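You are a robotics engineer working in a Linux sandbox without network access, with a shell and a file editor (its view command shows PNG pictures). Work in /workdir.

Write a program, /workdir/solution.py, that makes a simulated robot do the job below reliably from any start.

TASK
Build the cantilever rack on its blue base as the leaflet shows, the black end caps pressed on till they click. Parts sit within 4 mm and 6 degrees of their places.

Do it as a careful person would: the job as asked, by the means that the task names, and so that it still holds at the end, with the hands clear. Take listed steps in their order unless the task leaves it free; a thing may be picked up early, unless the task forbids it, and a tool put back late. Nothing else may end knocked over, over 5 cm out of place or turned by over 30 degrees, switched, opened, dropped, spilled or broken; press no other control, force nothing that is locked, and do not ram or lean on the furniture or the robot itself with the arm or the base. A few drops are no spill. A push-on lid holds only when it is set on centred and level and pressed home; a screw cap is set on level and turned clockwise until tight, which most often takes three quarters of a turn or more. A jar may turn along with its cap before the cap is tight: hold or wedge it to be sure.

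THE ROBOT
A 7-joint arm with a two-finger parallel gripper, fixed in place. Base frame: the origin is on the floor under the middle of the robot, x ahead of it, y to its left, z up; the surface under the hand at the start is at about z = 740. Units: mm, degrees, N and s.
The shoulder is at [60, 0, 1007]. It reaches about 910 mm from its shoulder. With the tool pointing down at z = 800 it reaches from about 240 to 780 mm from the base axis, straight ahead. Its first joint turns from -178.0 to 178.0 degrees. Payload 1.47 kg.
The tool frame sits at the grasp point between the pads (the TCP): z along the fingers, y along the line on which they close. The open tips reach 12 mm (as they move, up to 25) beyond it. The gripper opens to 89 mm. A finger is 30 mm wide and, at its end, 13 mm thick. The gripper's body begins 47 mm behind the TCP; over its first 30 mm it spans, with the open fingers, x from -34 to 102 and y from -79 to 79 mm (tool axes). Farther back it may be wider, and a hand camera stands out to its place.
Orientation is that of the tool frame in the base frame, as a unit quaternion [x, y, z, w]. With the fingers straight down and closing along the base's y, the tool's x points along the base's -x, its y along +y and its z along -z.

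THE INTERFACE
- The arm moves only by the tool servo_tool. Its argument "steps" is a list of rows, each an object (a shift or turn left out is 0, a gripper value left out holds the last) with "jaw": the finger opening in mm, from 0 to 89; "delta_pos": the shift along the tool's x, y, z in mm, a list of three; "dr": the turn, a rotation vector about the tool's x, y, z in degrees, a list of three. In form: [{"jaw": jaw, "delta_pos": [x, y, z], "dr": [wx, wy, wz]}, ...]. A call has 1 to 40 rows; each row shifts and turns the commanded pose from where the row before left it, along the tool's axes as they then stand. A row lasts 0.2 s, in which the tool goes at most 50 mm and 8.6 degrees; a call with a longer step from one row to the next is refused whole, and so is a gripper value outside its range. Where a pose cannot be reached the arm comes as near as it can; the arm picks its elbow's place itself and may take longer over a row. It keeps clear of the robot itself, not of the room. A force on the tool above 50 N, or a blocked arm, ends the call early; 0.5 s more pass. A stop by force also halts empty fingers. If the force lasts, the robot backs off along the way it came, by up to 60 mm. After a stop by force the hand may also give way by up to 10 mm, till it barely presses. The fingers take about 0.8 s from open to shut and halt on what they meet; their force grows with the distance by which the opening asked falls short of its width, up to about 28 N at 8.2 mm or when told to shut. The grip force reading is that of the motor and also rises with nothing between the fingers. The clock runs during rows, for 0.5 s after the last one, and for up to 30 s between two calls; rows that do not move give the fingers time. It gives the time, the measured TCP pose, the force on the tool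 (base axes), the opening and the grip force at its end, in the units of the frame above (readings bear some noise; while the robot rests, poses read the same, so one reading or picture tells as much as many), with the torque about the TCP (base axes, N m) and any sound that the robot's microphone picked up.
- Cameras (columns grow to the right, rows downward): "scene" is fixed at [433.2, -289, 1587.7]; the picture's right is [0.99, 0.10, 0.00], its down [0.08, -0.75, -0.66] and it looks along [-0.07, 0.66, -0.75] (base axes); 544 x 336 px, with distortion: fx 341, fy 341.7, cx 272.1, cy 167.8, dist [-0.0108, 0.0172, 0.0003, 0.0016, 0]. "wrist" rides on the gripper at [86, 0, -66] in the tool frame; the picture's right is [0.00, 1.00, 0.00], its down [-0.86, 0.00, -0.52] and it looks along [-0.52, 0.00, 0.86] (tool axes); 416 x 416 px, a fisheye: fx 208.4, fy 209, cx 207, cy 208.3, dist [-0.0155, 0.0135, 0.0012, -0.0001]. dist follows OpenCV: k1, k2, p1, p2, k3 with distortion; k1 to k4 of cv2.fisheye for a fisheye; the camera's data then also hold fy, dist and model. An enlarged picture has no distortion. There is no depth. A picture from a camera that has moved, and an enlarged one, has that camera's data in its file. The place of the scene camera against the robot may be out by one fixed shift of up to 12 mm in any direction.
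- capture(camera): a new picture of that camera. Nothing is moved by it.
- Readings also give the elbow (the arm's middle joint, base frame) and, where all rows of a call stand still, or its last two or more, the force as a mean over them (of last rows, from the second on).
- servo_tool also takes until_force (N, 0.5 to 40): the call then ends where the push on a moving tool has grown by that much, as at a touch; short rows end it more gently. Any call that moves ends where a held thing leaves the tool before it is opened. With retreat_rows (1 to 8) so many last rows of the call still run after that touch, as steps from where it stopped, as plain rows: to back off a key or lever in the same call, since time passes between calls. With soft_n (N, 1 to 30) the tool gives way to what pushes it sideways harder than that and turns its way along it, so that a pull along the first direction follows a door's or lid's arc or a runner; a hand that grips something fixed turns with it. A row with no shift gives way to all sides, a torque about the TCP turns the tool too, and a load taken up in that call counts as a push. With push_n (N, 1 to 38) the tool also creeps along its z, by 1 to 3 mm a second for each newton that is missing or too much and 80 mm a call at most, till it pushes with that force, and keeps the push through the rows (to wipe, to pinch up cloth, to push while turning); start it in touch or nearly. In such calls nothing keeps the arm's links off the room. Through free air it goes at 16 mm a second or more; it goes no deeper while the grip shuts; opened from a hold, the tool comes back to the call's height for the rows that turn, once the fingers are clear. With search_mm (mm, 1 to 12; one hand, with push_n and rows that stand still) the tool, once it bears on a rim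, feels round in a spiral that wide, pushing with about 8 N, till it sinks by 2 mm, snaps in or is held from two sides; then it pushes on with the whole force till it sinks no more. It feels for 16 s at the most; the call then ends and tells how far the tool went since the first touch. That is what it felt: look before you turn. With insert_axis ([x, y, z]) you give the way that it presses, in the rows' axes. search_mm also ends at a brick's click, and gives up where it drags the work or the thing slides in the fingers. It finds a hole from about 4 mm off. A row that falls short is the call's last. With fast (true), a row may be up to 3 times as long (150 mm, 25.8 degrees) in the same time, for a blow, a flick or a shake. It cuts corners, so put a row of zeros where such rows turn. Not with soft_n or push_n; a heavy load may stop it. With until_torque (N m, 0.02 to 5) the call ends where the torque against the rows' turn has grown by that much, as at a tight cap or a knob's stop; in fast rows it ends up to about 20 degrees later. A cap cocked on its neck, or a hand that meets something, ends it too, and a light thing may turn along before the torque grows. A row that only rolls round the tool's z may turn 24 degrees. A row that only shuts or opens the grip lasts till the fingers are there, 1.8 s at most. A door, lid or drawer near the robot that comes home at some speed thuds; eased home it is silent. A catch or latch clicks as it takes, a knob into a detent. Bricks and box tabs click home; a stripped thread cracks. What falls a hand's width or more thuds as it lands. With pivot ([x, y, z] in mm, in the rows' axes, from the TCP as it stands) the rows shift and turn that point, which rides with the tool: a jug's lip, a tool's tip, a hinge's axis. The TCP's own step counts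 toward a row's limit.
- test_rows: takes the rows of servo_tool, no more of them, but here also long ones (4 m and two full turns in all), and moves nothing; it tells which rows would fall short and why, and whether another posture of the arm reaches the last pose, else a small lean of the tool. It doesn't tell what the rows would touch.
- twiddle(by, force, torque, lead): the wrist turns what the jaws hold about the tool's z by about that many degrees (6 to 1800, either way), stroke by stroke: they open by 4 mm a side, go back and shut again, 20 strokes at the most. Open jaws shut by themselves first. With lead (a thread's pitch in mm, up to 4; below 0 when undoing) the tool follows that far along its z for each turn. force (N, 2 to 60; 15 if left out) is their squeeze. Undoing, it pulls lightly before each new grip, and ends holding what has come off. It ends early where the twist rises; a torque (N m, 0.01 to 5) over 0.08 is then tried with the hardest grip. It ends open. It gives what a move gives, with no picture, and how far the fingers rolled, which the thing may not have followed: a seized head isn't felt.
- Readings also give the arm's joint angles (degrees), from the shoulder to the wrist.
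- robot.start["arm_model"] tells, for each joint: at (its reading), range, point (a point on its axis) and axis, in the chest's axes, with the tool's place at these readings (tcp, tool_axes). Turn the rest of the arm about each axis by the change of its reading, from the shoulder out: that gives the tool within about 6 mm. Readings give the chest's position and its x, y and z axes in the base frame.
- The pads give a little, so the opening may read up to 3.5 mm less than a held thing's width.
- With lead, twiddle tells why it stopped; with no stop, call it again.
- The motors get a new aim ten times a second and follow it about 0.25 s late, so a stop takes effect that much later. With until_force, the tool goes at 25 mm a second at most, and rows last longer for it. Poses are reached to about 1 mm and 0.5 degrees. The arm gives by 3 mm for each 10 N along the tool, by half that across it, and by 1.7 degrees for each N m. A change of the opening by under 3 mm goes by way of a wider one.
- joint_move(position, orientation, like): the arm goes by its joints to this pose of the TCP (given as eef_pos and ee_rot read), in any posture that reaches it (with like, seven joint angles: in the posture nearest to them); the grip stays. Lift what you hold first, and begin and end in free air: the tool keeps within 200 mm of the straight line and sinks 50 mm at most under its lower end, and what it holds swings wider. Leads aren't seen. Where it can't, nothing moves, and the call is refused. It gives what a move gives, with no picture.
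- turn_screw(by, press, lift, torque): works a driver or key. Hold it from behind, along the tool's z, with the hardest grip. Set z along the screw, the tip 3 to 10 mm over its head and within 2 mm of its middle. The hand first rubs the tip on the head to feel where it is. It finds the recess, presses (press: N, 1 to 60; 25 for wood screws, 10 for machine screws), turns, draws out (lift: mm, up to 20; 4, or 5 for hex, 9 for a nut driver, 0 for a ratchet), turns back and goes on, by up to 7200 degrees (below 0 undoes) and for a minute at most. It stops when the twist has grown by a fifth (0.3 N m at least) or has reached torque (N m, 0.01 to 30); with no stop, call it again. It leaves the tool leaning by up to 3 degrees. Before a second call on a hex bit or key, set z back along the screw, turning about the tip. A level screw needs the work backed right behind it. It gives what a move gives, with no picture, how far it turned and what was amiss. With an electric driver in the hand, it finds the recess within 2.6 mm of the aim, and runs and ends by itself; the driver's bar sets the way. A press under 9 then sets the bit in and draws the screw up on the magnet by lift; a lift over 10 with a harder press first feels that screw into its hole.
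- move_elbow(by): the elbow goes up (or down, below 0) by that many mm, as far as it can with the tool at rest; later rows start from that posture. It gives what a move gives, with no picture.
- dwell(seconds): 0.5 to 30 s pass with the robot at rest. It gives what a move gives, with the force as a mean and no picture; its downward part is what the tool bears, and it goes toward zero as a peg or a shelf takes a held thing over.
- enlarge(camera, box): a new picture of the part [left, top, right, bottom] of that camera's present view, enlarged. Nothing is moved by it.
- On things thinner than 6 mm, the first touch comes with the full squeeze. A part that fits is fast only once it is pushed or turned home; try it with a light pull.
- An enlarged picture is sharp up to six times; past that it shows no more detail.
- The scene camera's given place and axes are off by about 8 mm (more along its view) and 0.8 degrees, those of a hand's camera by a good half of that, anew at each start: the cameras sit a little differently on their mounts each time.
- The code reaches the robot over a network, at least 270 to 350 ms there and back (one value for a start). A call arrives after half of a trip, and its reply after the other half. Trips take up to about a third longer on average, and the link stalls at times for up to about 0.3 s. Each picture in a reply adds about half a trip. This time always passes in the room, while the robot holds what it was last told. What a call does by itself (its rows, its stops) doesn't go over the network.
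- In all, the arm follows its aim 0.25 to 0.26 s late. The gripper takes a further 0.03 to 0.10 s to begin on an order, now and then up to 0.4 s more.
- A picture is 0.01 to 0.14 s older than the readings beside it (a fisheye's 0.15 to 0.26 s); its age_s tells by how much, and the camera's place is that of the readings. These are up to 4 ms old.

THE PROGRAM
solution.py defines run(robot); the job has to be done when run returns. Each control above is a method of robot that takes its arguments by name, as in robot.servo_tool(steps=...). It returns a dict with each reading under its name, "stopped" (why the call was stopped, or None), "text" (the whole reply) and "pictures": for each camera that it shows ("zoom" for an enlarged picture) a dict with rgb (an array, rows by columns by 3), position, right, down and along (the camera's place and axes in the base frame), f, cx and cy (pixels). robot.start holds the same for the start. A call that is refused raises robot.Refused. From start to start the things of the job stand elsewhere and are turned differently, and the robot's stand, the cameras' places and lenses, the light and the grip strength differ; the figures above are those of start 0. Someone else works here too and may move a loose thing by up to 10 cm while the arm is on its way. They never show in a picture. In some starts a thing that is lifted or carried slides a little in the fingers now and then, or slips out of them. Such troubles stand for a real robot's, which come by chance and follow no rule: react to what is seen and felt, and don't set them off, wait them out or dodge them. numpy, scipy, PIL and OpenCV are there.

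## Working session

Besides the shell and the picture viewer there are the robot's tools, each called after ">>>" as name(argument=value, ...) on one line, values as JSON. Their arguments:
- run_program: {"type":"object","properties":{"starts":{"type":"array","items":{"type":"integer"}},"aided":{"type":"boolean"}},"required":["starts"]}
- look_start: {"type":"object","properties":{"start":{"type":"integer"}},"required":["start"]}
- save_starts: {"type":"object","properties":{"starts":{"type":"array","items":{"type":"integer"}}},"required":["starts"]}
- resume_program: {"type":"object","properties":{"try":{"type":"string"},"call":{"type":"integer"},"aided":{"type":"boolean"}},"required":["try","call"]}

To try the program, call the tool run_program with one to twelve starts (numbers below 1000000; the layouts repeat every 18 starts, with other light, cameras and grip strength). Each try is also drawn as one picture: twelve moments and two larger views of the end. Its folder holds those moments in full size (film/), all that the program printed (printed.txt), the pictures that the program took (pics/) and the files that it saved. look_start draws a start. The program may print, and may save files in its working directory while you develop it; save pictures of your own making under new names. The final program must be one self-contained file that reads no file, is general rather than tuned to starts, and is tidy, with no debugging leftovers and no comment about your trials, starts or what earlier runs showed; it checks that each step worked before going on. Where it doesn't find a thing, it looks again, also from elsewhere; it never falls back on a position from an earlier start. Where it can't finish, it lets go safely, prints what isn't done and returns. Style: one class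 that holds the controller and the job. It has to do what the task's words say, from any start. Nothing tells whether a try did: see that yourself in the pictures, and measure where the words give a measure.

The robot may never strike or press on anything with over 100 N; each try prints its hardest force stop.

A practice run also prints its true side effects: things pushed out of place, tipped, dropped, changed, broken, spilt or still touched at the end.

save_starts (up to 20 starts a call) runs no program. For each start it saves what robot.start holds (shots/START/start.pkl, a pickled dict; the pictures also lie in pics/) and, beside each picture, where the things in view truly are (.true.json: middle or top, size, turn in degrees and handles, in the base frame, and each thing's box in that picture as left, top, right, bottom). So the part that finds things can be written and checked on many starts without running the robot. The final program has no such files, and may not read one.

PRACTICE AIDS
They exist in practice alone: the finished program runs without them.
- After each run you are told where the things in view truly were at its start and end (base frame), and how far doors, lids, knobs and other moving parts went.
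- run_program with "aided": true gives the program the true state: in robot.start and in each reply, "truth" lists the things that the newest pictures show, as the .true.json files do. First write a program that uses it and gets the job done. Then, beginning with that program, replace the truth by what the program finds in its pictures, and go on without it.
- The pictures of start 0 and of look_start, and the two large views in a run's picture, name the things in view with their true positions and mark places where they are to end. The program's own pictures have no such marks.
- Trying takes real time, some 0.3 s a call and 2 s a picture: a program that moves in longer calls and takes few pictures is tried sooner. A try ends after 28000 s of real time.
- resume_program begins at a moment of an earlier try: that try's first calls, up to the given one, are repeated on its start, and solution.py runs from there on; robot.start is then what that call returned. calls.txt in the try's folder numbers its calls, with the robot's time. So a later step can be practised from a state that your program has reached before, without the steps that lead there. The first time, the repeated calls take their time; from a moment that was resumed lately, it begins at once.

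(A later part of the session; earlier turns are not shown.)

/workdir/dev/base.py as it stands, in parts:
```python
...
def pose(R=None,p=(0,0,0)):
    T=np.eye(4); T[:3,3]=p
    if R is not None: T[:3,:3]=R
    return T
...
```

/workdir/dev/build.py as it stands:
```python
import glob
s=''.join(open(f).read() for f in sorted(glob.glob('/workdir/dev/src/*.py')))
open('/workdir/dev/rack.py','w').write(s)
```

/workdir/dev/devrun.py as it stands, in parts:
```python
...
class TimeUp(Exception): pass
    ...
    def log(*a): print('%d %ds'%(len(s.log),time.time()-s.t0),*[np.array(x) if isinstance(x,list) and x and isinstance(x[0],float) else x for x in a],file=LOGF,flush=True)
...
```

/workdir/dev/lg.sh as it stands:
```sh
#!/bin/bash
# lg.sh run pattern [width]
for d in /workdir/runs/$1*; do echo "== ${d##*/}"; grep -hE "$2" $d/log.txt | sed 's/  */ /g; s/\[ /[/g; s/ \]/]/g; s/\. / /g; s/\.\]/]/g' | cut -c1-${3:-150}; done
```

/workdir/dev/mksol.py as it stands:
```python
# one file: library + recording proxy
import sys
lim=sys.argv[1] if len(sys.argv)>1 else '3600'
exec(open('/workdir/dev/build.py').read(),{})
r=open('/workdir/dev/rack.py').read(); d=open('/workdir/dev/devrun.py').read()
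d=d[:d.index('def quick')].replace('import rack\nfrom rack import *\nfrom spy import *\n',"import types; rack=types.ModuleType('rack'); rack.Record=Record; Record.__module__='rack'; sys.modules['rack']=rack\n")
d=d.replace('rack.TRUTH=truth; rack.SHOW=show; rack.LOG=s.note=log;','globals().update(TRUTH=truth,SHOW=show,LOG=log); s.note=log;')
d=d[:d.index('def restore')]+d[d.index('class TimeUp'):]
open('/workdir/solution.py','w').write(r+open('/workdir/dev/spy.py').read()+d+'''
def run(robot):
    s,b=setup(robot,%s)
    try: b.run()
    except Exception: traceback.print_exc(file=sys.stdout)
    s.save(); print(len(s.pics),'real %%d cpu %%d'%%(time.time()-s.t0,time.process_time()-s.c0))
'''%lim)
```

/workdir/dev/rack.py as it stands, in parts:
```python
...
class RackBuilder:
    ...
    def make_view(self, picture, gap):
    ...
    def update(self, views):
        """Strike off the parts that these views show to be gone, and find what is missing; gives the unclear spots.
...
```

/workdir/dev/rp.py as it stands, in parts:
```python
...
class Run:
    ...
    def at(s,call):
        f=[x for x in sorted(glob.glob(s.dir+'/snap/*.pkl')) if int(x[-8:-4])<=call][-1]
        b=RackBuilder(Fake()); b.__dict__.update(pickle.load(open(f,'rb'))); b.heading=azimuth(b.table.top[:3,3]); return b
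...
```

View /tmp/m.png

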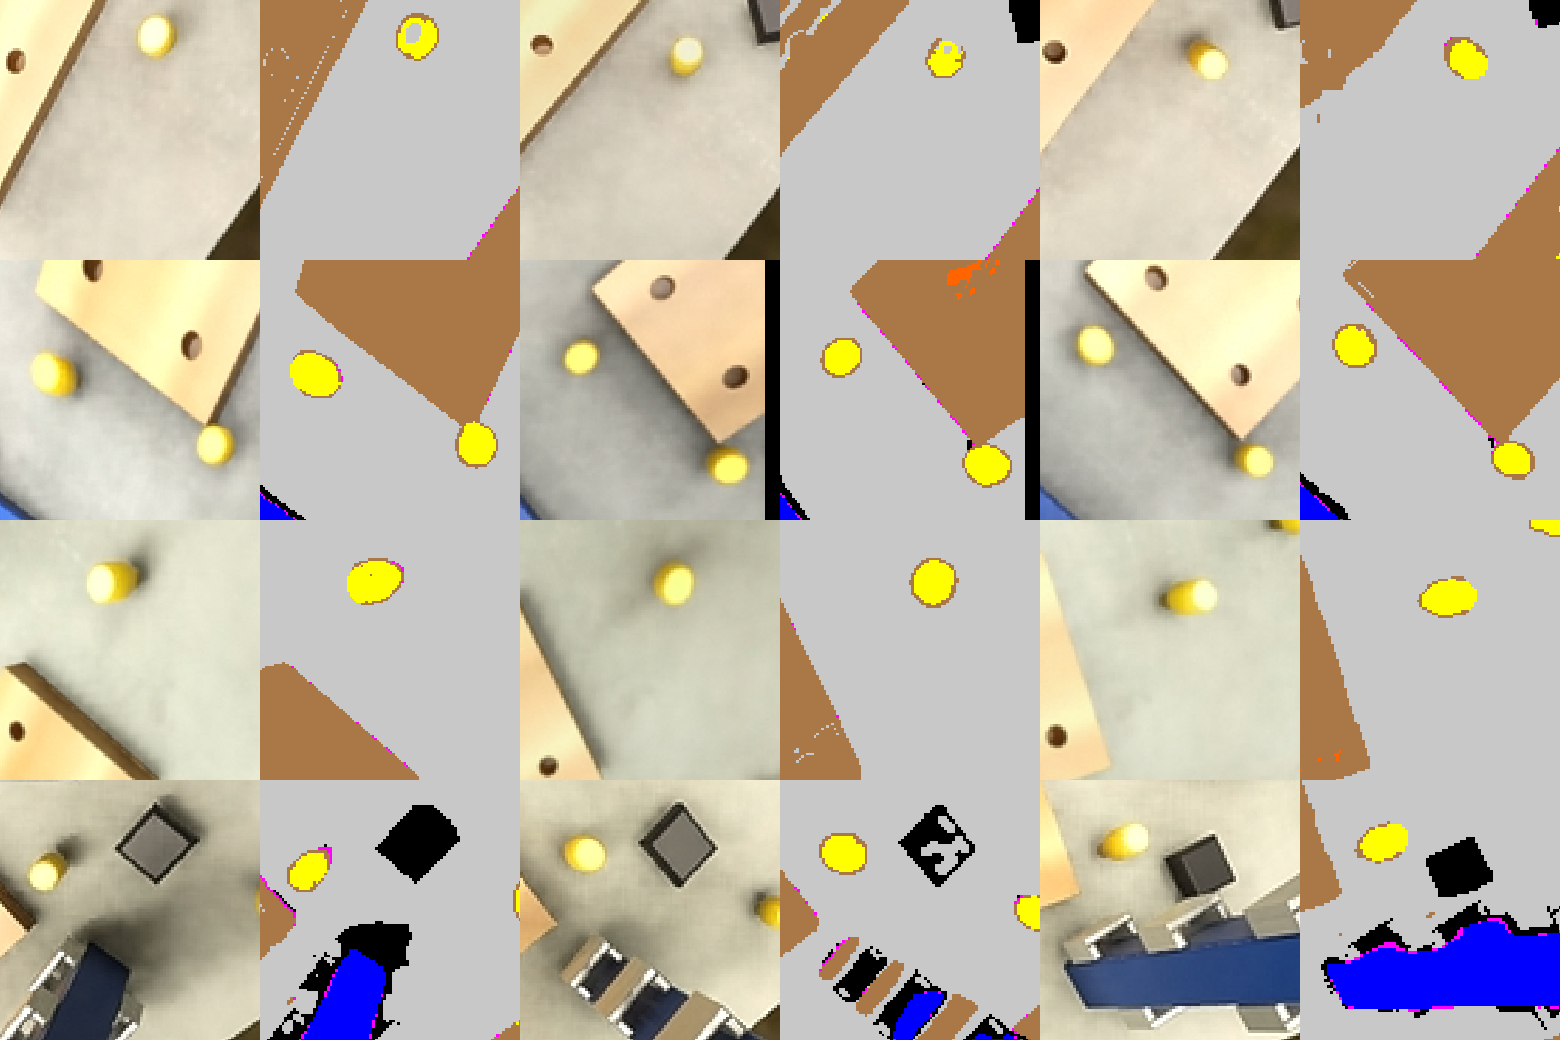

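```bash
cd /workdir/dev; export OMP_NUM_THREADS=1 OPENBLAS_NUM_THREADS=1; cat > /tmp/q.py <<'E'
from rp import *
r=Run('037_start312'); c=int(next(l for l in open(r.dir+'/log.txt') if ' mount ' in l).split()[0])
f=sorted(glob.glob(r.dir+'/snap/*.pkl'))[0]; b=r.at(int(f[-8:-4])); b.greys=[]; old=b.things
T=[x for l in r.L[:c] for x in (l.get('truth') or [])]
print(sorted({(x['name'],tuple(np.round(x['centre']))) for x in T if x['name'].endswith('pin')}))
print('run',[t.pose[:3,3].round() for t in old if t.kind=='pin'])
b.things=[t for t in old if t.kind in('leaflet','base')]; V=[b.make_view(p,p['gap']) for p in r.P if p['call']<=c][3:]
b.update(V); print('now',[t.pose[:3,3].round() for t in b.things if t.kind=='pin'])
E
PYTHONPATH=. python3 /tmp/q.py; LIM=30 timeout 560 python3 t_plan.py $(seq 45 62) 2>&1 | tail -40 | cut -c1-220
```

```text
L10 34s regrasps 2   
L9 39s regrasps 6   
L11 22s regrasps 5   
L12 26s regrasps 4  *arm[19] 43° 60° | 
L13 32s regrasps 6  *tie[4] 0° 0° | 
L14 30s regrasps 3  *arm[1] 9° 14° |; *tie[16] 59° 30° | 
L15 17s regrasps 2   
L17 21s regrasps 4   
L0 22s regrasps 1   
L16 59s regrasps 12  *arm[4] 15° 15° |; *arm[23] 7° 7° DROP |; *tie ASKEW[15] 14° 15° |; *upr[4] 45° 44° |; *cap[3] 30° 29° |; tie[37] 14° 75° |; arm[41] 0° 0° | 
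L1 34s regrasps 5  *arm[29] 32° 14° | 
L2 39s regrasps 7  *arm[9] 0° 0° |; *arm[15] 0° 0° | 
L3 29s regrasps 5  *tie[7] 0° 0° |; arm[36] 30° 60° | FAIL cap []
L4 33s regrasps 5  tie[33] 14° 75° |; tie[31] 0° 0° | 
L6 38s regrasps 4  *pin[0] 0° 5° |; *pin[28] 0° 0° |; *pin[3] 64° 64° DROP | 
L5 66s regrasps 4  *pin[3] 58° 58° |; PUSH arm [-54. 490.] by [-59.  10.] [0] 27°; *cap[2] 5° 5° | 
L7 18s regrasps 5  *arm[5] 30° 30° | 
L8 45s regrasps 4  *upr[8] 10° 75°; *arm ASKEW[15] 45° 45° |; PUSH arm [555. 379.] by [90.  0.] [0] 4°; *pin[0] 1° 22° |; *arm[2] 9° 0° | Traceback (most recent call last):
  File "/tmp/q.py", line 1, in <module>
    from rp import *
  File "/workdir/dev/rp.py", line 1, in <module>
    from dv import *
  File "/workdir/dev/dv.py", line 2, in <module>
    from rack import *
  File "/workdir/dev/rack.py", line 13, in <module>
    import cv2
ModuleNotFoundError: No module named 'cv2'
```

```bash
cd /workdir/dev; export OMP_NUM_THREADS=1 OPENBLAS_NUM_THREADS=1; cp /tmp/q.py q.py; python3 q.py
```

```text
[('yellow stop pin', (np.float64(311.0), np.float64(143.0), np.float64(759.0))), ('yellow stop pin', (np.float64(432.0), np.float64(123.0), np.float64(765.0))), ('yellow stop pin', (np.float64(467.0), np.float64(317.0), np.float64(759.0))), ('yellow stop pin', (np.float64(547.0), np.float64(-27.0), np.float64(759.0))), ('yellow stop pin', (np.float64(627.0), np.float64(612.0), np.float64(747.0))), ('yellow stop pin', (np.float64(703.0), np.float64(77.0), np.float64(759.0)))]
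run [array([433., 124., 779.]), array([312., 144., 759.]), array([703.,  77., 759.]), array([629., 612., 748.]), array([548., -26., 759.]), array([468., 317., 760.])]
now [array([433., 124., 779.]), array([312., 144., 759.]), array([703.,  77., 759.]), array([629., 612., 748.]), array([548., -26., 759.]), array([468., 317., 760.])]
```

```bash
cd /workdir/dev; python3 build.py; python3 mksol.py 3300; python3 mkfinal.py; cp ../solution.py solution_038.py
```

```text
unused local sweep score
unused local sweep score
2510 lines
```

>>> run_program(starts=[301,314,602,610,603,604,605,606,607,608,609,611], aided=true)

```text
start 301: the program ran to its end; ended at 1716 s after 960 calls; force stops 0; side effects: none; picture: runs/038_start301/film.png
truly, at the start (base frame, mm): blue rack base middle [277.0, 412.0, 771.0], turned -1.0 degrees; blue upright middle [557.0, 466.0, 860.0], turned 159.0 degrees; blue upright middle [665.0, 439.0, 860.0], turned -164.0 degrees; orange arm middle [-104.0, 425.0, 755.0], turned 92.0 degrees; yellow stop pin middle [678.0, 288.0, 759.0], turned 169.0 degrees; orange arm middle [-52.0, 311.0, 759.0], turned 107.0 degrees; yellow stop pin middle [447.0, 661.0, 759.0], turned -71.0 degrees; orange arm middle [59.0, 310.0, 755.0], turned 78.0 degrees; yellow stop pin middle [309.0, 294.0, 759.0], turned 41.0 degrees; orange arm middle [12.0, 548.0, 762.0], turned -161.0 degrees; yellow stop pin middle [532.0, 313.0, 759.0], turned -90.0 degrees; orange arm middle [-129.0, 527.0, 750.0], turned 174.0 degrees; yellow stop pin middle [609.0, 394.0, 759.0], turned -126.0 degrees; orange arm middle [102.0, 533.0, 762.0], turned 140.0 degrees; yellow stop pin middle [366.0, 288.0, 759.0], turned -92.0 degrees; green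 back tie middle [271.0, 534.0, 762.0], turned -1.0 degrees
truly, at the end (base frame, mm): blue rack base middle [277.0, 412.0, 771.0], turned -1.0 degrees; blue upright middle [188.0, 463.0, 882.0], turned -1.0 degrees; blue upright middle [368.0, 458.0, 882.0], turned -1.0 degrees; orange arm middle [366.0, 398.0, 798.0], turned -1.0 degrees; yellow stop pin middle [185.0, 363.0, 823.0], turned -80.0 degrees; orange arm middle [366.0, 396.0, 954.0], turned -1.0 degrees; yellow stop pin middle [185.0, 361.0, 979.0], turned -81.0 degrees; orange arm middle [186.0, 401.0, 876.0], turned -1.0 degrees; yellow stop pin middle [365.0, 356.0, 979.0], turned 53.0 degrees; orange arm middle [367.0, 397.0, 876.0], turned -1.0 degrees; yellow stop pin middle [365.0, 357.0, 901.0], turned 51.0 degrees; orange arm middle [186.0, 402.0, 798.0], turned -1.0 degrees; yellow stop pin middle [186.0, 362.0, 901.0], turned -54.0 degrees; orange arm middle [187.0, 400.0, 954.0], turned -1.0 degrees; yellow stop pin middle [365.0, 358.0, 823.0], turned -51.0 degrees; green back tie middle [279.0, 481.0, 917.0], turned -1.0 degrees
The rack is built.
195 real 1400 cpu 164

start 314: the program ran to its end; ended at 1976 s after 1061 calls; force stops 0; side effects: none; picture: runs/038_start314/film.png
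truly, at the start (base frame, mm): blue rack base middle [507.0, 226.0, 771.0], turned -87.0 degrees; blue upright middle [547.0, -153.0, 860.0], turned 35.0 degrees; blue upright middle [611.0, 192.0, 765.0], turned 159.0 degrees; orange arm middle [562.0, 548.0, 765.0], turned -95.0 degrees; yellow stop pin middle [394.0, 262.0, 759.0], turned -116.0 degrees; orange arm middle [467.0, 645.0, 755.0], turned -81.0 degrees; yellow stop pin middle [612.0, -193.0, 759.0], turned -78.0 degrees; orange arm middle [409.0, 491.0, 759.0], turned 98.0 degrees; yellow stop pin middle [406.0, 91.0, 759.0], turned -84.0 degrees; orange arm middle [689.0, 598.0, 750.0], turned 2.0 degrees; yellow stop pin middle [537.0, 344.0, 747.0], turned 101.0 degrees; orange arm middle [577.0, 476.0, 774.0], turned -112.0 degrees; yellow stop pin middle [731.0, -64.0, 759.0], turned 84.0 degrees; orange arm middle [555.0, 379.0, 754.0], turned 89.0 degrees; yellow stop pin middle [395.0, 227.0, 759.0], turned 81.0 degrees; green back tie middle [788.0, 129.0, 747.0], turned -104.0 degrees
truly, at the end (base frame, mm): blue rack base middle [507.0, 217.0, 771.0], turned -86.0 degrees; blue upright middle [562.0, 130.0, 882.0], turned -86.0 degrees; blue upright middle [550.0, 310.0, 882.0], turned -86.0 degrees; orange arm middle [562.0, 548.0, 765.0], turned -95.0 degrees; yellow stop pin middle [394.0, 262.0, 759.0], turned -116.0 degrees; orange arm middle [467.0, 645.0, 755.0], turned -81.0 degrees; yellow stop pin middle [612.0, -193.0, 759.0], turned -78.0 degrees; orange arm middle [409.0, 491.0, 759.0], turned 97.0 degrees; yellow stop pin middle [406.0, 91.0, 759.0], turned -84.0 degrees; orange arm middle [597.0, -289.0, 750.0], turned 145.0 degrees; yellow stop pin middle [421.0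, -306.0, 747.0], turned -70.0 degrees; orange arm middle [577.0, 476.0, 774.0], turned -112.0 degrees; yellow stop pin middle [731.0, -64.0, 759.0], turned 84.0 degrees; orange arm middle [469.0, -258.0, 750.0], turned -22.0 degrees; yellow stop pin middle [395.0, 227.0, 759.0], turned 81.0 degrees; green back tie middle [653.0, 235.0, 747.0], turned -78.0 degrees
Not done. Still to be fitted: tie, arm, arm, pin, pin, arm, arm, pin, pin, arm, arm, pin, pin, cap, cap.
303 real 1708 cpu 398

start 602: the program ran to its end; ended at 1634 s after 913 calls; force stops 0; side effects: none; picture: runs/038_start602/film.png
truly, at the start (base frame, mm): blue rack base middle [507.0, 226.0, 771.0], turned -87.0 degrees; blue upright middle [547.0, -153.0, 860.0], turned 35.0 degrees; blue upright middle [611.0, 192.0, 765.0], turned 159.0 degrees; orange arm middle [562.0, 548.0, 765.0], turned -95.0 degrees; yellow stop pin middle [394.0, 262.0, 759.0], turned -116.0 degrees; orange arm middle [467.0, 645.0, 755.0], turned -81.0 degrees; yellow stop pin middle [612.0, -193.0, 759.0], turned -78.0 degrees; orange arm middle [409.0, 491.0, 759.0], turned 98.0 degrees; yellow stop pin middle [406.0, 91.0, 759.0], turned -84.0 degrees; orange arm middle [689.0, 598.0, 750.0], turned 2.0 degrees; yellow stop pin middle [537.0, 344.0, 747.0], turned 101.0 degrees; orange arm middle [577.0, 476.0, 774.0], turned -112.0 degrees; yellow stop pin middle [731.0, -64.0, 759.0], turned 84.0 degrees; orange arm middle [555.0, 379.0, 754.0], turned 89.0 degrees; yellow stop pin middle [395.0, 227.0, 759.0], turned 81.0 degrees; green back tie middle [788.0, 129.0, 747.0], turned -104.0 degrees
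truly, at the end (base frame, mm): blue rack base middle [507.0, 212.0, 771.0], turned -84.0 degrees; blue upright middle [564.0, 127.0, 882.0], turned -84.0 degrees; blue upright middle [546.0, 306.0, 882.0], turned -84.0 degrees; orange arm middle [485.0, 300.0, 876.0], turned -84.0 degrees; yellow stop pin middle [445.0, 297.0, 979.0], turned -4.0 degrees; orange arm middle [502.0, 121.0, 876.0], turned -84.0 degrees; yellow stop pin middle [463.0, 117.0, 901.0], turned -122.0 degrees; orange arm middle [502.0, 121.0, 954.0], turned -84.0 degrees; yellow stop pin middle [447.0, 297.0, 823.0], turned -171.0 degrees; orange arm middle [486.0, 301.0, 798.0], turned -84.0 degrees; yellow stop pin middle [462.0, 118.0, 979.0], turned 17.0 degrees; orange arm middle [503.0, 121.0, 798.0], turned -84.0 degrees; yellow stop pin middle [464.0, 118.0, 823.0], turned 142.0 degrees; orange arm middle [484.0, 301.0, 954.0], turned -84.0 degrees; yellow stop pin middle [446.0, 297.0, 901.0], turned -29.0 degrees; green back tie middle [575.0, 219.0, 917.0], turned -84.0 degrees
The rack is built.
190 real 1432 cpu 171

start 610: the program ran to its end; ended at 2030 s after 1087 calls; force stops 0; side effects: none; picture: runs/038_start610/film.png
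truly, at the start (base frame, mm): blue rack base middle [163.0, 414.0, 771.0], turned -2.0 degrees; blue upright middle [398.0, 671.0, 860.0], turned -146.0 degrees; blue upright middle [614.0, 455.0, 763.0], turned -86.0 degrees; orange arm middle [-201.0, 351.0, 750.0], turned -169.0 degrees; yellow stop pin middle [545.0, 512.0, 759.0], turned 71.0 degrees; orange arm middle [-119.0, 419.0, 759.0], turned 12.0 degrees; yellow stop pin middle [546.0, 399.0, 759.0], turned -163.0 degrees; orange arm middle [3.0, 428.0, 759.0], turned -142.0 degrees; yellow stop pin middle [397.0, 306.0, 759.0], turned -158.0 degrees; orange arm middle [-131.0, 506.0, 774.0], turned -143.0 degrees; yellow stop pin middle [622.0, 392.0, 759.0], turned -90.0 degrees; orange arm middle [-8.0, 274.0, 761.0], turned 95.0 degrees; yellow stop pin middle [582.0, 272.0, 759.0], turned -77.0 degrees; orange arm middle [-207.0, 582.0, 750.0], turned 8.0 degrees; yellow stop pin middle [409.0, 472.0, 759.0], turned -94.0 degrees; green back tie middle [182.0, 541.0, 762.0], turned 1.0 degrees
truly, at the end (base frame, mm): blue rack base middle [163.0, 414.0, 771.0], turned -2.0 degrees; blue upright middle [75.0, 465.0, 882.0], turned -2.0 degrees; blue upright middle [255.0, 460.0, 882.0], turned -2.0 degrees; orange arm middle [253.0, 398.0, 876.0], turned -2.0 degrees; yellow stop pin middle [72.0, 363.0, 979.0], turned 76.0 degrees; orange arm middle [73.0, 403.0, 954.0], turned -2.0 degrees; yellow stop pin middle [251.0, 359.0, 901.0], turned -58.0 degrees; orange arm middle [253.0, 397.0, 954.0], turned -2.0 degrees; yellow stop pin middle [71.0, 364.0, 823.0], turned -12.0 degrees; orange arm middle [73.0, 404.0, 798.0], turned -2.0 degrees; yellow stop pin middle [252.0, 359.0, 823.0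], turned -33.0 degrees; orange arm middle [73.0, 404.0, 876.0], turned -2.0 degrees; yellow stop pin middle [72.0, 364.0, 901.0], turned 50.0 degrees; orange arm middle [253.0, 399.0, 798.0], turned -2.0 degrees; yellow stop pin middle [251.0, 358.0, 979.0], turned 79.0 degrees; green back tie middle [166.0, 484.0, 817.0], turned -2.0 degrees
The rack is built.
219 real 1773 cpu 282

start 603: the program ran to its end; ended at 1500 s after 859 calls; force stops 0; side effects: none; picture: runs/038_start603/film.png
truly, at the start (base frame, mm): blue rack base middle [312.0, 279.0, 771.0], turned 44.0 degrees; blue upright middle [420.0, 190.0, 860.0], turned 157.0 degrees; blue upright middle [752.0, 353.0, 763.0], turned 137.0 degrees; orange arm middle [112.0, 417.0, 755.0], turned 136.0 degrees; yellow stop pin middle [584.0, 57.0, 759.0], turned 31.0 degrees; orange arm middle [231.0, 487.0, 755.0], turned -132.0 degrees; yellow stop pin middle [510.0, -29.0, 759.0], turned 83.0 degrees; orange arm middle [199.0, 354.0, 750.0], turned 111.0 degrees; yellow stop pin middle [648.0, 24.0, 759.0], turned -143.0 degrees; orange arm middle [223.0, 706.0, 750.0], turned 22.0 degrees; yellow stop pin middle [534.0, 271.0, 759.0], turned 150.0 degrees; orange arm middle [172.0, 603.0, 759.0], turned 131.0 degrees; yellow stop pin middle [681.0, 53.0, 759.0], turned 10.0 degrees; orange arm middle [292.0, 551.0, 759.0], turned 148.0 degrees; yellow stop pin middle [328.0, 445.0, 759.0], turned -126.0 degrees; green back tie middle [431.0, 403.0, 762.0], turned -45.0 degrees
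truly, at the end (base frame, mm): blue rack base middle [312.0, 279.0, 771.0], turned 44.0 degrees; blue upright middle [343.0, 377.0, 882.0], turned 44.0 degrees; blue upright middle [213.0, 252.0, 882.0], turned 44.0 degrees; orange arm middle [386.0, 333.0, 798.0], turned 44.0 degrees; yellow stop pin middle [283.0, 180.0, 823.0], turned 50.0 degrees; orange arm middle [255.0, 208.0, 798.0], turned 44.0 degrees; yellow stop pin middle [414.0, 304.0, 979.0], turned -119.0 degrees; orange arm middle [386.0, 333.0, 876.0], turned 44.0 degrees; yellow stop pin middle [283.0, 179.0, 901.0], turned -107.0 degrees; orange arm middle [386.0, 332.0, 954.0], turned 44.0 degrees; yellow stop pin middle [413.0, 305.0, 823.0], turned -129.0 degrees; orange arm middle [256.0, 208.0, 876.0], turned 44.0 degrees; yellow stop pin middle [414.0, 305.0, 901.0], turned 58.0 degrees; orange arm middle [256.0, 207.0, 954.0], turned 44.0 degrees; yellow stop pin middle [284.0, 179.0, 979.0], turned -121.0 degrees; green back tie middle [264.0, 329.0, 917.0], turned 44.0 degrees
The rack is built.
183 real 1316 cpu 152

start 604: the program ran to its end; ended at 3082 s after 1785 calls; force stops 0; side effects: cant arm on the floor; picture: runs/038_start604/film.png
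truly, at the start (base frame, mm): blue rack base middle [403.0, 304.0, 771.0], turned -45.0 degrees; blue upright middle [656.0, 102.0, 860.0], turned 112.0 degrees; blue upright middle [693.0, 396.0, 860.0], turned 97.0 degrees; orange arm middle [119.0, 461.0, 770.0], turned 152.0 degrees; yellow stop pin middle [731.0, 38.0, 759.0], turned -105.0 degrees; orange arm middle [137.0, 601.0, 750.0], turned 53.0 degrees; yellow stop pin middle [703.0, 11.0, 759.0], turned 6.0 degrees; orange arm middle [242.0, 436.0, 759.0], turned 147.0 degrees; yellow stop pin middle [318.0, 212.0, 759.0], turned -103.0 degrees; orange arm middle [289.0, 625.0, 770.0], turned -7.0 degrees; yellow stop pin middle [474.0, 76.0, 759.0], turned 82.0 degrees; orange arm middle [632.0, 481.0, 750.0], turned 11.0 degrees; yellow stop pin middle [441.0, 125.0, 759.0], turned 162.0 degrees; orange arm middle [53.0, 541.0, 750.0], turned -129.0 degrees; yellow stop pin middle [396.0, 137.0, 759.0], turned -84.0 degrees; green back tie middle [479.0, 409.0, 762.0], turned -50.0 degrees
truly, at the end (base frame, mm): blue rack base middle [406.0, 304.0, 771.0], turned -44.0 degrees; blue upright middle [505.0, 276.0, 882.0], turned -44.0 degrees; blue upright middle [375.0, 401.0, 882.0], turned -44.0 degrees; orange arm middle [462.0, 232.0, 798.0], turned -44.0 degrees; yellow stop pin middle [306.0, 328.0, 823.0], turned -63.0 degrees; orange arm middle [331.0, 356.0, 954.0], turned -44.0 degrees; yellow stop pin middle [435.0, 203.0, 901.0], turned 14.0 degrees; orange arm middle [40.0, -341.0, 10.0], turned 14.0 degrees; yellow stop pin middle [57.0, 558.0, 759.0], turned 138.0 degrees; orange arm middle [333.0, 357.0, 798.0], turned -44.0 degrees; yellow stop pin middle [435.0, 203.0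, 823.0], turned 124.0 degrees; orange arm middle [462.0, 232.0, 876.0], turned -44.0 degrees; yellow stop pin middle [304.0, 328.0, 901.0], turned 138.0 degrees; orange arm middle [332.0, 357.0, 876.0], turned -44.0 degrees; yellow stop pin middle [304.0, 328.0, 979.0], turned 165.0 degrees; green back tie middle [453.0, 353.0, 917.0], turned -44.0 degrees
Not done. Still to be fitted: arm, pin.
440 real 2318 cpu 267

start 605: the program ran to its end; ended at 1551 s after 837 calls; force stops 0; side effects: none; picture: runs/038_start605/film.png
truly, at the start (base frame, mm): blue rack base middle [350.0, -270.0, 771.0], turned -90.0 degrees; blue upright middle [447.0, -416.0, 860.0], turned -9.0 degrees; blue upright middle [661.0, -377.0, 764.0], turned 179.0 degrees; orange arm middle [498.0, -138.0, 760.0], turned -72.0 degrees; yellow stop pin middle [236.0, -619.0, 759.0], turned -164.0 degrees; orange arm middle [217.0, -136.0, 750.0], turned -8.0 degrees; yellow stop pin middle [475.0, -658.0, 759.0], turned -12.0 degrees; orange arm middle [281.0, -87.0, 759.0], turned 71.0 degrees; yellow stop pin middle [239.0, -653.0, 759.0], turned -21.0 degrees; orange arm middle [470.0, 51.0, 770.0], turned 51.0 degrees; yellow stop pin middle [495.0, -418.0, 759.0], turned -163.0 degrees; orange arm middle [356.0, 96.0, 750.0], turned -87.0 degrees; yellow stop pin middle [239.0, -358.0, 759.0], turned 144.0 degrees; orange arm middle [516.0, -90.0, 771.0], turned -99.0 degrees; yellow stop pin middle [412.0, -573.0, 759.0], turned -170.0 degrees; green back tie middle [478.0, -269.0, 762.0], turned -95.0 degrees
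truly, at the end (base frame, mm): blue rack base middle [350.0, -270.0, 771.0], turned -90.0 degrees; blue upright middle [399.0, -180.0, 882.0], turned -90.0 degrees; blue upright middle [399.0, -360.0, 882.0], turned -90.0 degrees; orange arm middle [336.0, -361.0, 954.0], turned -90.0 degrees; yellow stop pin middle [298.0, -361.0, 823.0], turned 167.0 degrees; orange arm middle [337.0, -360.0, 876.0], turned -90.0 degrees; yellow stop pin middle [297.0, -181.0, 979.0], turned -145.0 degrees; orange arm middle [336.0, -181.0, 954.0], turned -90.0 degrees; yellow stop pin middle [298.0, -181.0, 823.0], turned 43.0 degrees; orange arm middle [338.0, -360.0, 798.0], turned -90.0 degrees; yellow stop pin middle [298.0, -181.0, 901.0], turned -156.0 degrees; orange arm middle [337.0, -181.0, 876.0], turned -90.0 degrees; yellow stop pin middle [296.0, -361.0, 979.0], turned 153.0 degrees; orange arm middle [338.0, -181.0, 798.0], turned -90.0 degrees; yellow stop pin middle [298.0, -360.0, 901.0], turned -132.0 degrees; green back tie middle [420.0, -270.0, 817.0], turned -90.0 degrees
The rack is built.
171 real 1251 cpu 136

start 606: the program ran to its end; ended at 1735 s after 874 calls; force stops 0; side effects: none; picture: runs/038_start606/film.png
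truly, at the start (base frame, mm): blue rack base middle [199.0, 375.0, 771.0], turned 3.0 degrees; blue upright middle [389.0, 578.0, 878.0], turned 77.0 degrees; blue upright middle [565.0, 540.0, 860.0], turned -73.0 degrees; orange arm middle [-120.0, 305.0, 756.0], turned 92.0 degrees; yellow stop pin middle [427.0, 324.0, 759.0], turned -28.0 degrees; orange arm middle [0.0, 298.0, 750.0], turned 99.0 degrees; yellow stop pin middle [379.0, 287.0, 759.0], turned 128.0 degrees; orange arm middle [-148.0, 538.0, 758.0], turned -90.0 degrees; yellow stop pin middle [536.0, 435.0, 759.0], turned -103.0 degrees; orange arm middle [-195.0, 423.0, 750.0], turned -7.0 degrees; yellow stop pin middle [361.0, 646.0, 759.0], turned 2.0 degrees; orange arm middle [-75.0, 529.0, 774.0], turned 0.0 degrees; yellow stop pin middle [503.0, 449.0, 759.0], turned -65.0 degrees; orange arm middle [47.0, 436.0, 750.0], turned 16.0 degrees; yellow stop pin middle [132.0, 255.0, 759.0], turned -56.0 degrees; green back tie middle [157.0, 559.0, 762.0], turned 166.0 degrees
truly, at the end (base frame, mm): blue rack base middle [199.0, 375.0, 771.0], turned 3.0 degrees; blue upright middle [107.0, 420.0, 882.0], turned 3.0 degrees; blue upright middle [287.0, 428.0, 882.0], turned 3.0 degrees; orange arm middle [110.0, 358.0, 876.0], turned 3.0 degrees; yellow stop pin middle [112.0, 318.0, 901.0], turned 31.0 degrees; orange arm middle [110.0, 359.0, 798.0], turned 3.0 degrees; yellow stop pin middle [112.0, 320.0, 823.0], turned 179.0 degrees; orange arm middle [289.0, 365.0, 954.0], turned 3.0 degrees; yellow stop pin middle [291.0, 327.0, 823.0], turned 55.0 degrees; orange arm middle [110.0, 357.0, 954.0], turned 3.0 degrees; yellow stop pin middle [291.0, 326.0, 979.0], turned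 -81.0 degrees; orange arm middle [289.0, 367.0, 798.0], turned 3.0 degrees; yellow stop pin middle [291.0, 326.0, 901.0], turned -16.0 degrees; orange arm middle [289.0, 366.0, 876.0], turned 3.0 degrees; yellow stop pin middle [112.0, 318.0, 979.0], turned -57.0 degrees; green back tie middle [196.0, 445.0, 817.0], turned 3.0 degrees
The rack is built.
181 real 1546 cpu 238

start 607: the program ran to its end; ended at 1646 s after 904 calls; force stops 0; side effects: none; picture: runs/038_start607/film.png
truly, at the start (base frame, mm): blue rack base middle [277.0, 412.0, 771.0], turned -1.0 degrees; blue upright middle [557.0, 466.0, 860.0], turned 159.0 degrees; blue upright middle [665.0, 439.0, 860.0], turned -164.0 degrees; orange arm middle [-104.0, 425.0, 755.0], turned 92.0 degrees; yellow stop pin middle [678.0, 288.0, 759.0], turned 169.0 degrees; orange arm middle [-52.0, 311.0, 759.0], turned 107.0 degrees; yellow stop pin middle [447.0, 661.0, 759.0], turned -71.0 degrees; orange arm middle [59.0, 310.0, 755.0], turned 78.0 degrees; yellow stop pin middle [309.0, 294.0, 759.0], turned 41.0 degrees; orange arm middle [12.0, 548.0, 762.0], turned -161.0 degrees; yellow stop pin middle [532.0, 313.0, 759.0], turned -90.0 degrees; orange arm middle [-129.0, 527.0, 750.0], turned 174.0 degrees; yellow stop pin middle [609.0, 394.0, 759.0], turned -126.0 degrees; orange arm middle [102.0, 533.0, 762.0], turned 140.0 degrees; yellow stop pin middle [366.0, 288.0, 759.0], turned -92.0 degrees; green back tie middle [271.0, 534.0, 762.0], turned -1.0 degrees
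truly, at the end (base frame, mm): blue rack base middle [277.0, 412.0, 771.0], turned -1.0 degrees; blue upright middle [188.0, 463.0, 882.0], turned -1.0 degrees; blue upright middle [368.0, 458.0, 882.0], turned -1.0 degrees; orange arm middle [366.0, 398.0, 798.0], turned -1.0 degrees; yellow stop pin middle [365.0, 358.0, 823.0], turned -171.0 degrees; orange arm middle [367.0, 396.0, 954.0], turned -1.0 degrees; yellow stop pin middle [185.0, 361.0, 979.0], turned 84.0 degrees; orange arm middle [186.0, 400.0, 954.0], turned -1.0 degrees; yellow stop pin middle [366.0, 358.0, 901.0], turned 71.0 degrees; orange arm middle [187.0, 401.0, 876.0], turned -1.0 degrees; yellow stop pin middle [186.0, 363.0, 823.0], turned -143.0 degrees; orange arm middle [367.0, 397.0, 876.0], turned -1.0 degrees; yellow stop pin middle [187.0, 362.0, 901.0], turned 38.0 degrees; orange arm middle [187.0, 402.0, 798.0], turned -1.0 degrees; yellow stop pin middle [365.0, 357.0, 979.0], turned -178.0 degrees; green back tie middle [278.0, 482.0, 817.0], turned -1.0 degrees
The rack is built.
186 real 1313 cpu 139

start 608: the program ran to its end; ended at 1256 s after 693 calls; force stops 0; side effects: none; picture: runs/038_start608/film.png
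truly, at the start (base frame, mm): blue rack base middle [332.0, 305.0, 771.0], turned -44.0 degrees; blue upright middle [545.0, 24.0, 860.0], turned 130.0 degrees; blue upright middle [503.0, -52.0, 860.0], turned 133.0 degrees; orange arm middle [152.0, 504.0, 774.0], turned -179.0 degrees; yellow stop pin middle [494.0, 242.0, 759.0], turned -50.0 degrees; orange arm middle [243.0, 232.0, 750.0], turned 44.0 degrees; yellow stop pin middle [673.0, 106.0, 759.0], turned 100.0 degrees; orange arm middle [276.0, 461.0, 755.0], turned 117.0 degrees; yellow stop pin middle [647.0, 463.0, 759.0], turned -18.0 degrees; orange arm middle [207.0, 605.0, 774.0], turned -44.0 degrees; yellow stop pin middle [750.0, 375.0, 759.0], turned -28.0 degrees; orange arm middle [124.0, 658.0, 750.0], turned 106.0 degrees; yellow stop pin middle [420.0, 36.0, 759.0], turned 5.0 degrees; orange arm middle [50.0, 450.0, 759.0], turned 1.0 degrees; yellow stop pin middle [346.0, 117.0, 759.0], turned -37.0 degrees; green back tie middle [462.0, 390.0, 762.0], turned -29.0 degrees
truly, at the end (base frame, mm): blue rack base middle [332.0, 305.0, 771.0], turned -44.0 degrees; blue upright middle [301.0, 403.0, 882.0], turned -44.0 degrees; blue upright middle [430.0, 277.0, 882.0], turned -44.0 degrees; orange arm middle [388.0, 234.0, 798.0], turned -44.0 degrees; yellow stop pin middle [230.0, 331.0, 979.0], turned 115.0 degrees; orange arm middle [387.0, 233.0, 954.0], turned -44.0 degrees; yellow stop pin middle [231.0, 332.0, 823.0], turned 62.0 degrees; orange arm middle [387.0, 233.0, 876.0], turned -44.0 degrees; yellow stop pin middle [360.0, 205.0, 901.0], turned 37.0 degrees; orange arm middle [259.0, 360.0, 798.0], turned -44.0 degrees; yellow stop pin middle [359.0, 204.0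, 979.0], turned 52.0 degrees; orange arm middle [258.0, 359.0, 876.0], turned -44.0 degrees; yellow stop pin middle [361.0, 205.0, 823.0], turned 60.0 degrees; orange arm middle [258.0, 359.0, 954.0], turned -44.0 degrees; yellow stop pin middle [230.0, 331.0, 901.0], turned 178.0 degrees; green back tie middle [380.0, 354.0, 917.0], turned -44.0 degrees
The rack is built.
146 real 1108 cpu 129

start 609: the program ran to its end; ended at 1362 s after 755 calls; force stops 0; side effects: none; picture: runs/038_start609/film.png
truly, at the start (base frame, mm): blue rack base middle [350.0, -270.0, 771.0], turned -90.0 degrees; blue upright middle [452.0, -548.0, 878.0], turned 39.0 degrees; blue upright middle [565.0, -638.0, 860.0], turned 96.0 degrees; orange arm middle [488.0, 131.0, 750.0], turned 40.0 degrees; yellow stop pin middle [232.0, -541.0, 759.0], turned 171.0 degrees; orange arm middle [217.0, -273.0, 750.0], turned 0.0 degrees; yellow stop pin middle [502.0, -427.0, 759.0], turned 95.0 degrees; orange arm middle [336.0, 120.0, 750.0], turned 150.0 degrees; yellow stop pin middle [582.0, -499.0, 759.0], turned -22.0 degrees; orange arm middle [454.0, -106.0, 774.0], turned 44.0 degrees; yellow stop pin middle [351.0, -671.0, 759.0], turned 16.0 degrees; orange arm middle [559.0, 65.0, 750.0], turned 176.0 degrees; yellow stop pin middle [339.0, -407.0, 759.0], turned -7.0 degrees; orange arm middle [384.0, -101.0, 759.0], turned 50.0 degrees; yellow stop pin middle [229.0, -508.0, 759.0], turned -131.0 degrees; green back tie middle [500.0, -281.0, 762.0], turned -98.0 degrees
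truly, at the end (base frame, mm): blue rack base middle [350.0, -270.0, 771.0], turned -90.0 degrees; blue upright middle [399.0, -180.0, 882.0], turned -90.0 degrees; blue upright middle [399.0, -360.0, 882.0], turned -90.0 degrees; orange arm middle [338.0, -180.0, 798.0], turned -90.0 degrees; yellow stop pin middle [299.0, -360.0, 823.0], turned 77.0 degrees; orange arm middle [337.0, -360.0, 876.0], turned -90.0 degrees; yellow stop pin middle [297.0, -361.0, 901.0], turned -96.0 degrees; orange arm middle [338.0, -360.0, 798.0], turned -90.0 degrees; yellow stop pin middle [296.0, -180.0, 979.0], turned -128.0 degrees; orange arm middle [336.0, -360.0, 954.0], turned -90.0 degrees; yellow stop pin middle [297.0, -361.0, 979.0], turned 68.0 degrees; orange arm middle [337.0, -180.0, 876.0], turned -90.0 degrees; yellow stop pin middle [298.0, -181.0, 901.0], turned -26.0 degrees; orange arm middle [336.0, -180.0, 954.0], turned -90.0 degrees; yellow stop pin middle [299.0, -181.0, 823.0], turned -81.0 degrees; green back tie middle [420.0, -270.0, 817.0], turned -90.0 degrees
The rack is built.
161 real 1180 cpu 112

start 611: the program ran to its end; ended at 1587 s after 883 calls; force stops 0; side effects: none; picture: runs/038_start611/film.png
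truly, at the start (base frame, mm): blue rack base middle [447.0, 177.0, 771.0], turned -93.0 degrees; blue upright middle [364.0, -36.0, 773.0], turned -86.0 degrees; blue upright middle [578.0, 32.0, 860.0], turned 42.0 degrees; orange arm middle [513.0, 480.0, 765.0], turned -131.0 degrees; yellow stop pin middle [438.0, 35.0, 759.0], turned 117.0 degrees; orange arm middle [327.0, 416.0, 757.0], turned -1.0 degrees; yellow stop pin middle [512.0, -287.0, 759.0], turned -56.0 degrees; orange arm middle [323.0, 321.0, 750.0], turned 129.0 degrees; yellow stop pin middle [684.0, -117.0, 759.0], turned 45.0 degrees; orange arm middle [404.0, 571.0, 750.0], turned -114.0 degrees; yellow stop pin middle [503.0, -171.0, 759.0], turned -141.0 degrees; orange arm middle [662.0, 409.0, 750.0], turned 172.0 degrees; yellow stop pin middle [342.0, -78.0, 759.0], turned -171.0 degrees; orange arm middle [486.0, 344.0, 772.0], turned 176.0 degrees; yellow stop pin middle [329.0, -154.0, 759.0], turned -56.0 degrees; green back tie middle [725.0, 131.0, 747.0], turned 56.0 degrees
truly, at the end (base frame, mm): blue rack base middle [447.0, 178.0, 771.0], turned -93.0 degrees; blue upright middle [491.0, 85.0, 882.0], turned -93.0 degrees; blue upright middle [500.0, 265.0, 882.0], turned -93.0 degrees; orange arm middle [430.0, 89.0, 798.0], turned -93.0 degrees; yellow stop pin middle [389.0, 91.0, 979.0], turned -73.0 degrees; orange arm middle [438.0, 269.0, 876.0], turned -93.0 degrees; yellow stop pin middle [391.0, 91.0, 823.0], turned -128.0 degrees; orange arm middle [430.0, 88.0, 876.0], turned -93.0 degrees; yellow stop pin middle [400.0, 270.0, 823.0], turned -27.0 degrees; orange arm middle [439.0, 268.0, 798.0], turned -93.0 degrees; yellow stop pin middle [399.0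, 271.0, 901.0], turned 150.0 degrees; orange arm middle [429.0, 89.0, 954.0], turned -93.0 degrees; yellow stop pin middle [398.0, 271.0, 979.0], turned -23.0 degrees; orange arm middle [438.0, 269.0, 954.0], turned -93.0 degrees; yellow stop pin middle [390.0, 90.0, 901.0], turned -169.0 degrees; green back tie middle [515.0, 174.0, 917.0], turned -93.0 degrees
The rack is built.
181 real 1300 cpu 129
```

```bash
cd /workdir/dev; ./lg.sh 038_start314 "STUCK|ODD|REFUSED|search|errand|UNSEAT|SLID|END|shoved|stock|plan|fitted|lost" 150 | tail -75
```

```text
== 038_start314
115 253s stock [] [('cap', array([368., -35., 749]), ''), ('cap', array([713., 101., 750]), '')]
115 261s errand arm [554.4 379.2 754.5]
119 325s shoved [-2.1 -14.1 2.4] [-3.6 15.1 0.2]
134 370s shoved [-0.2 -4.5 1.8] [-0.2 12.6 0]
145 409s plan pin 0.3 [537 344 749] [-27 -9 44] [0.9 0.1 -0.3] [39 25 -0 123 -33 18 64] 
165 430s search [565.9 346.4 747.1] []
165 434s plan arm 15.4 [557 369 755] [-28 -46 13] [1 0.3 -0] [39 28 -0 119 -25 17 -94] ASKEW
186 477s grip arm SLID [-5 -1 5 13.3] 0.23 0.42 0.78 T[-1 0.1 0.5] tilt 90/88 G[-33 12 52]
203 500s search [544.7 344.4 748.8] []
203 503s errand arm [687.6 598.9 751.2]
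203 510s plan arm 14.9 [689 599 751] [0 -15 36] [-0 0.5 -0.9] [33 83 20 33 19 32 -56] ASKEW
219 527s grip arm SLID [1.8 -0.6 -4.9 13] 0.33 0.79 0.54 T[6.6 -0.2 -7] tilt 29/15 G[-4 0 41]
227 544s STUCK the arm met something above the table
233 559s STUCK the arm slipped out of the fingers
243 568s search [599.2 -282.4 775.4] []
243 572s errand pin [541.2 334.7 748.8]
243 577s plan pin 0.2 [541 335 749] [-23 -11 3] [1 0 -0] [36 38 0 96 -1 46 123] 
257 592s grip pin SLID [-1.5 -0.6 2 2.9] 0.84 1.00 0.81 T[-1.1 -0.1 0.5] tilt 91/90 G[11 -1 24]
259 603s STUCK the pin slipped out of the fingers
268 612s search [436 -33.1 834.4] []
268 613s errand pin [584.2 -34.6 748.2]
268 621s plan pin 0.1 [584 -35 748] [-22 6 -2] [1 -0.1 0] [-4 24 0 122 0 29 -1] 
283 635s grip pin SLID [-2.1 -0.5 1.3 7.5] 0.48 0.70 0.23 T[-1.5 0.3 0.6] tilt 87/89 G[5 -0 22]
301 651s search [419.6 -305.7 747.1] []
301 652s plan upright 5.6 [547 -153 860] [-0 -17 45] [0 0.5 -0.9] [-25 36 -0 77 14 94 27] 
318 668s plan upright 1.0 [563 132 882] [-0 -17 44] [-0 0.5 -0.9] [15 -5 0 142 -21 15 -151] 
328 681s plan upright 8.4 [610 193 765] [-20 -5 -2] [0.9 0 -0.5] [27 42 0 89 -28 60 109] 
337 690s plan upright 9.0 [612 186 761] [-20 -5 -2] [0.9 0 -0.5] [27 41 0 92 -31 57 110] 
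350 705s plan down 8.1 [504 -150 860] [-21 -5 -2] [0.9 0 -0.5] [-36 51 -0 70 32 110 31] 
359 721s plan upright 3.9 [504 -150 860] [-0 -20 19] [0 0.7 -0.7] [-7 42 0 75 -19 104 -24] 
375 740s plan upright 0.8 [550 310 882] [-1 -20 19] [-0 0.7 -0.7] [35 9 -0 128 -85 21 -73] 
387 758s plan tie 6.5 [699 245 764] [36 0 34] [0 0 -1] [18 51 0 69 -0 59 107] 
403 774s plan tie 3.5 [577 222 817] [36 -1 34] [-0 -0 -1] [20 23 -0 107 0 50 105] 
412 787s plan tie 17.8 [788 130 748] [22 24 13] [-0.3 -1 0] [5 61 0 58 17 57 -79] 
427 802s plan down 14.8 [504 -150 840] [22 25 12] [-0.3 -1 -0] [12 14 -0 142 -91 73 -24] 
436 816s plan tie 5.3 [506 -150 840] [4 0 37] [-0.3 0 -1] [-47 12 0 151 108 69 17] 
452 834s grip tie SLID [18 -0.3 11.9 6.1] 0.35 0.45 0.69 T[-9.4 -2.3 0.9] tilt 84/86 G[24 2 49]
452 834s plan tie 0.0 [577 222 917] [22 1 47] [-0.2 0 -1] [18 15 -0 99 10 64 -81] 
456 842s grip tie SLID [7 -0.1 -3.1 0.2] 0.56 0.72 0.84 T[-2 -2.3 -1.4] tilt 0/4 G[24 2 48]
456 843s plan tie 0.0 [577 222 917] [29 1 43] [-0.2 0 -1] [17 15 -0 100 10 63 -82] 
465 862s STUCK the tie slipped out of the fingers
475 871s search [581.4 224.7 904.3] []
475 873s errand tie [653.2 236.1 747.6]
571 1006s stock [] [('cap', array([368., -35., 749]), ''), ('cap', array([713., 100., 750]), '')]
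571 1009s errand tie [652.6 235.9 747.7]
668 1163s stock [] [('cap', array([713., 100., 750]), ''), ('cap', array([368., -34., 749]), '')]
668 1165s errand tie [652.6 236.1 747.8]
765 1291s stock [] [('cap', array([368., -34., 749]), ''), ('cap', array([713., 100., 750]), '')]
765 1293s errand tie [652.5 236 747.8]
862 1406s stock [] [('cap', array([368., -34., 750]), ''), ('cap', array([713., 100., 750]), '')]
862 1408s errand tie [652.6 236.1 747.9]
960 1542s stock [] [('cap', array([367., -34., 750]), ''), ('cap', array([713., 100., 750]), '')]
960 1544s errand tie [652.7 236 747.4]
1058 1668s stock [] [('cap', array([368., -34., 750]), ''), ('cap', array([713., 100., 750]), '')]
1058 1669s errand tie [652.6 236.2 747.9]
1058 1696s END ['tie']
```

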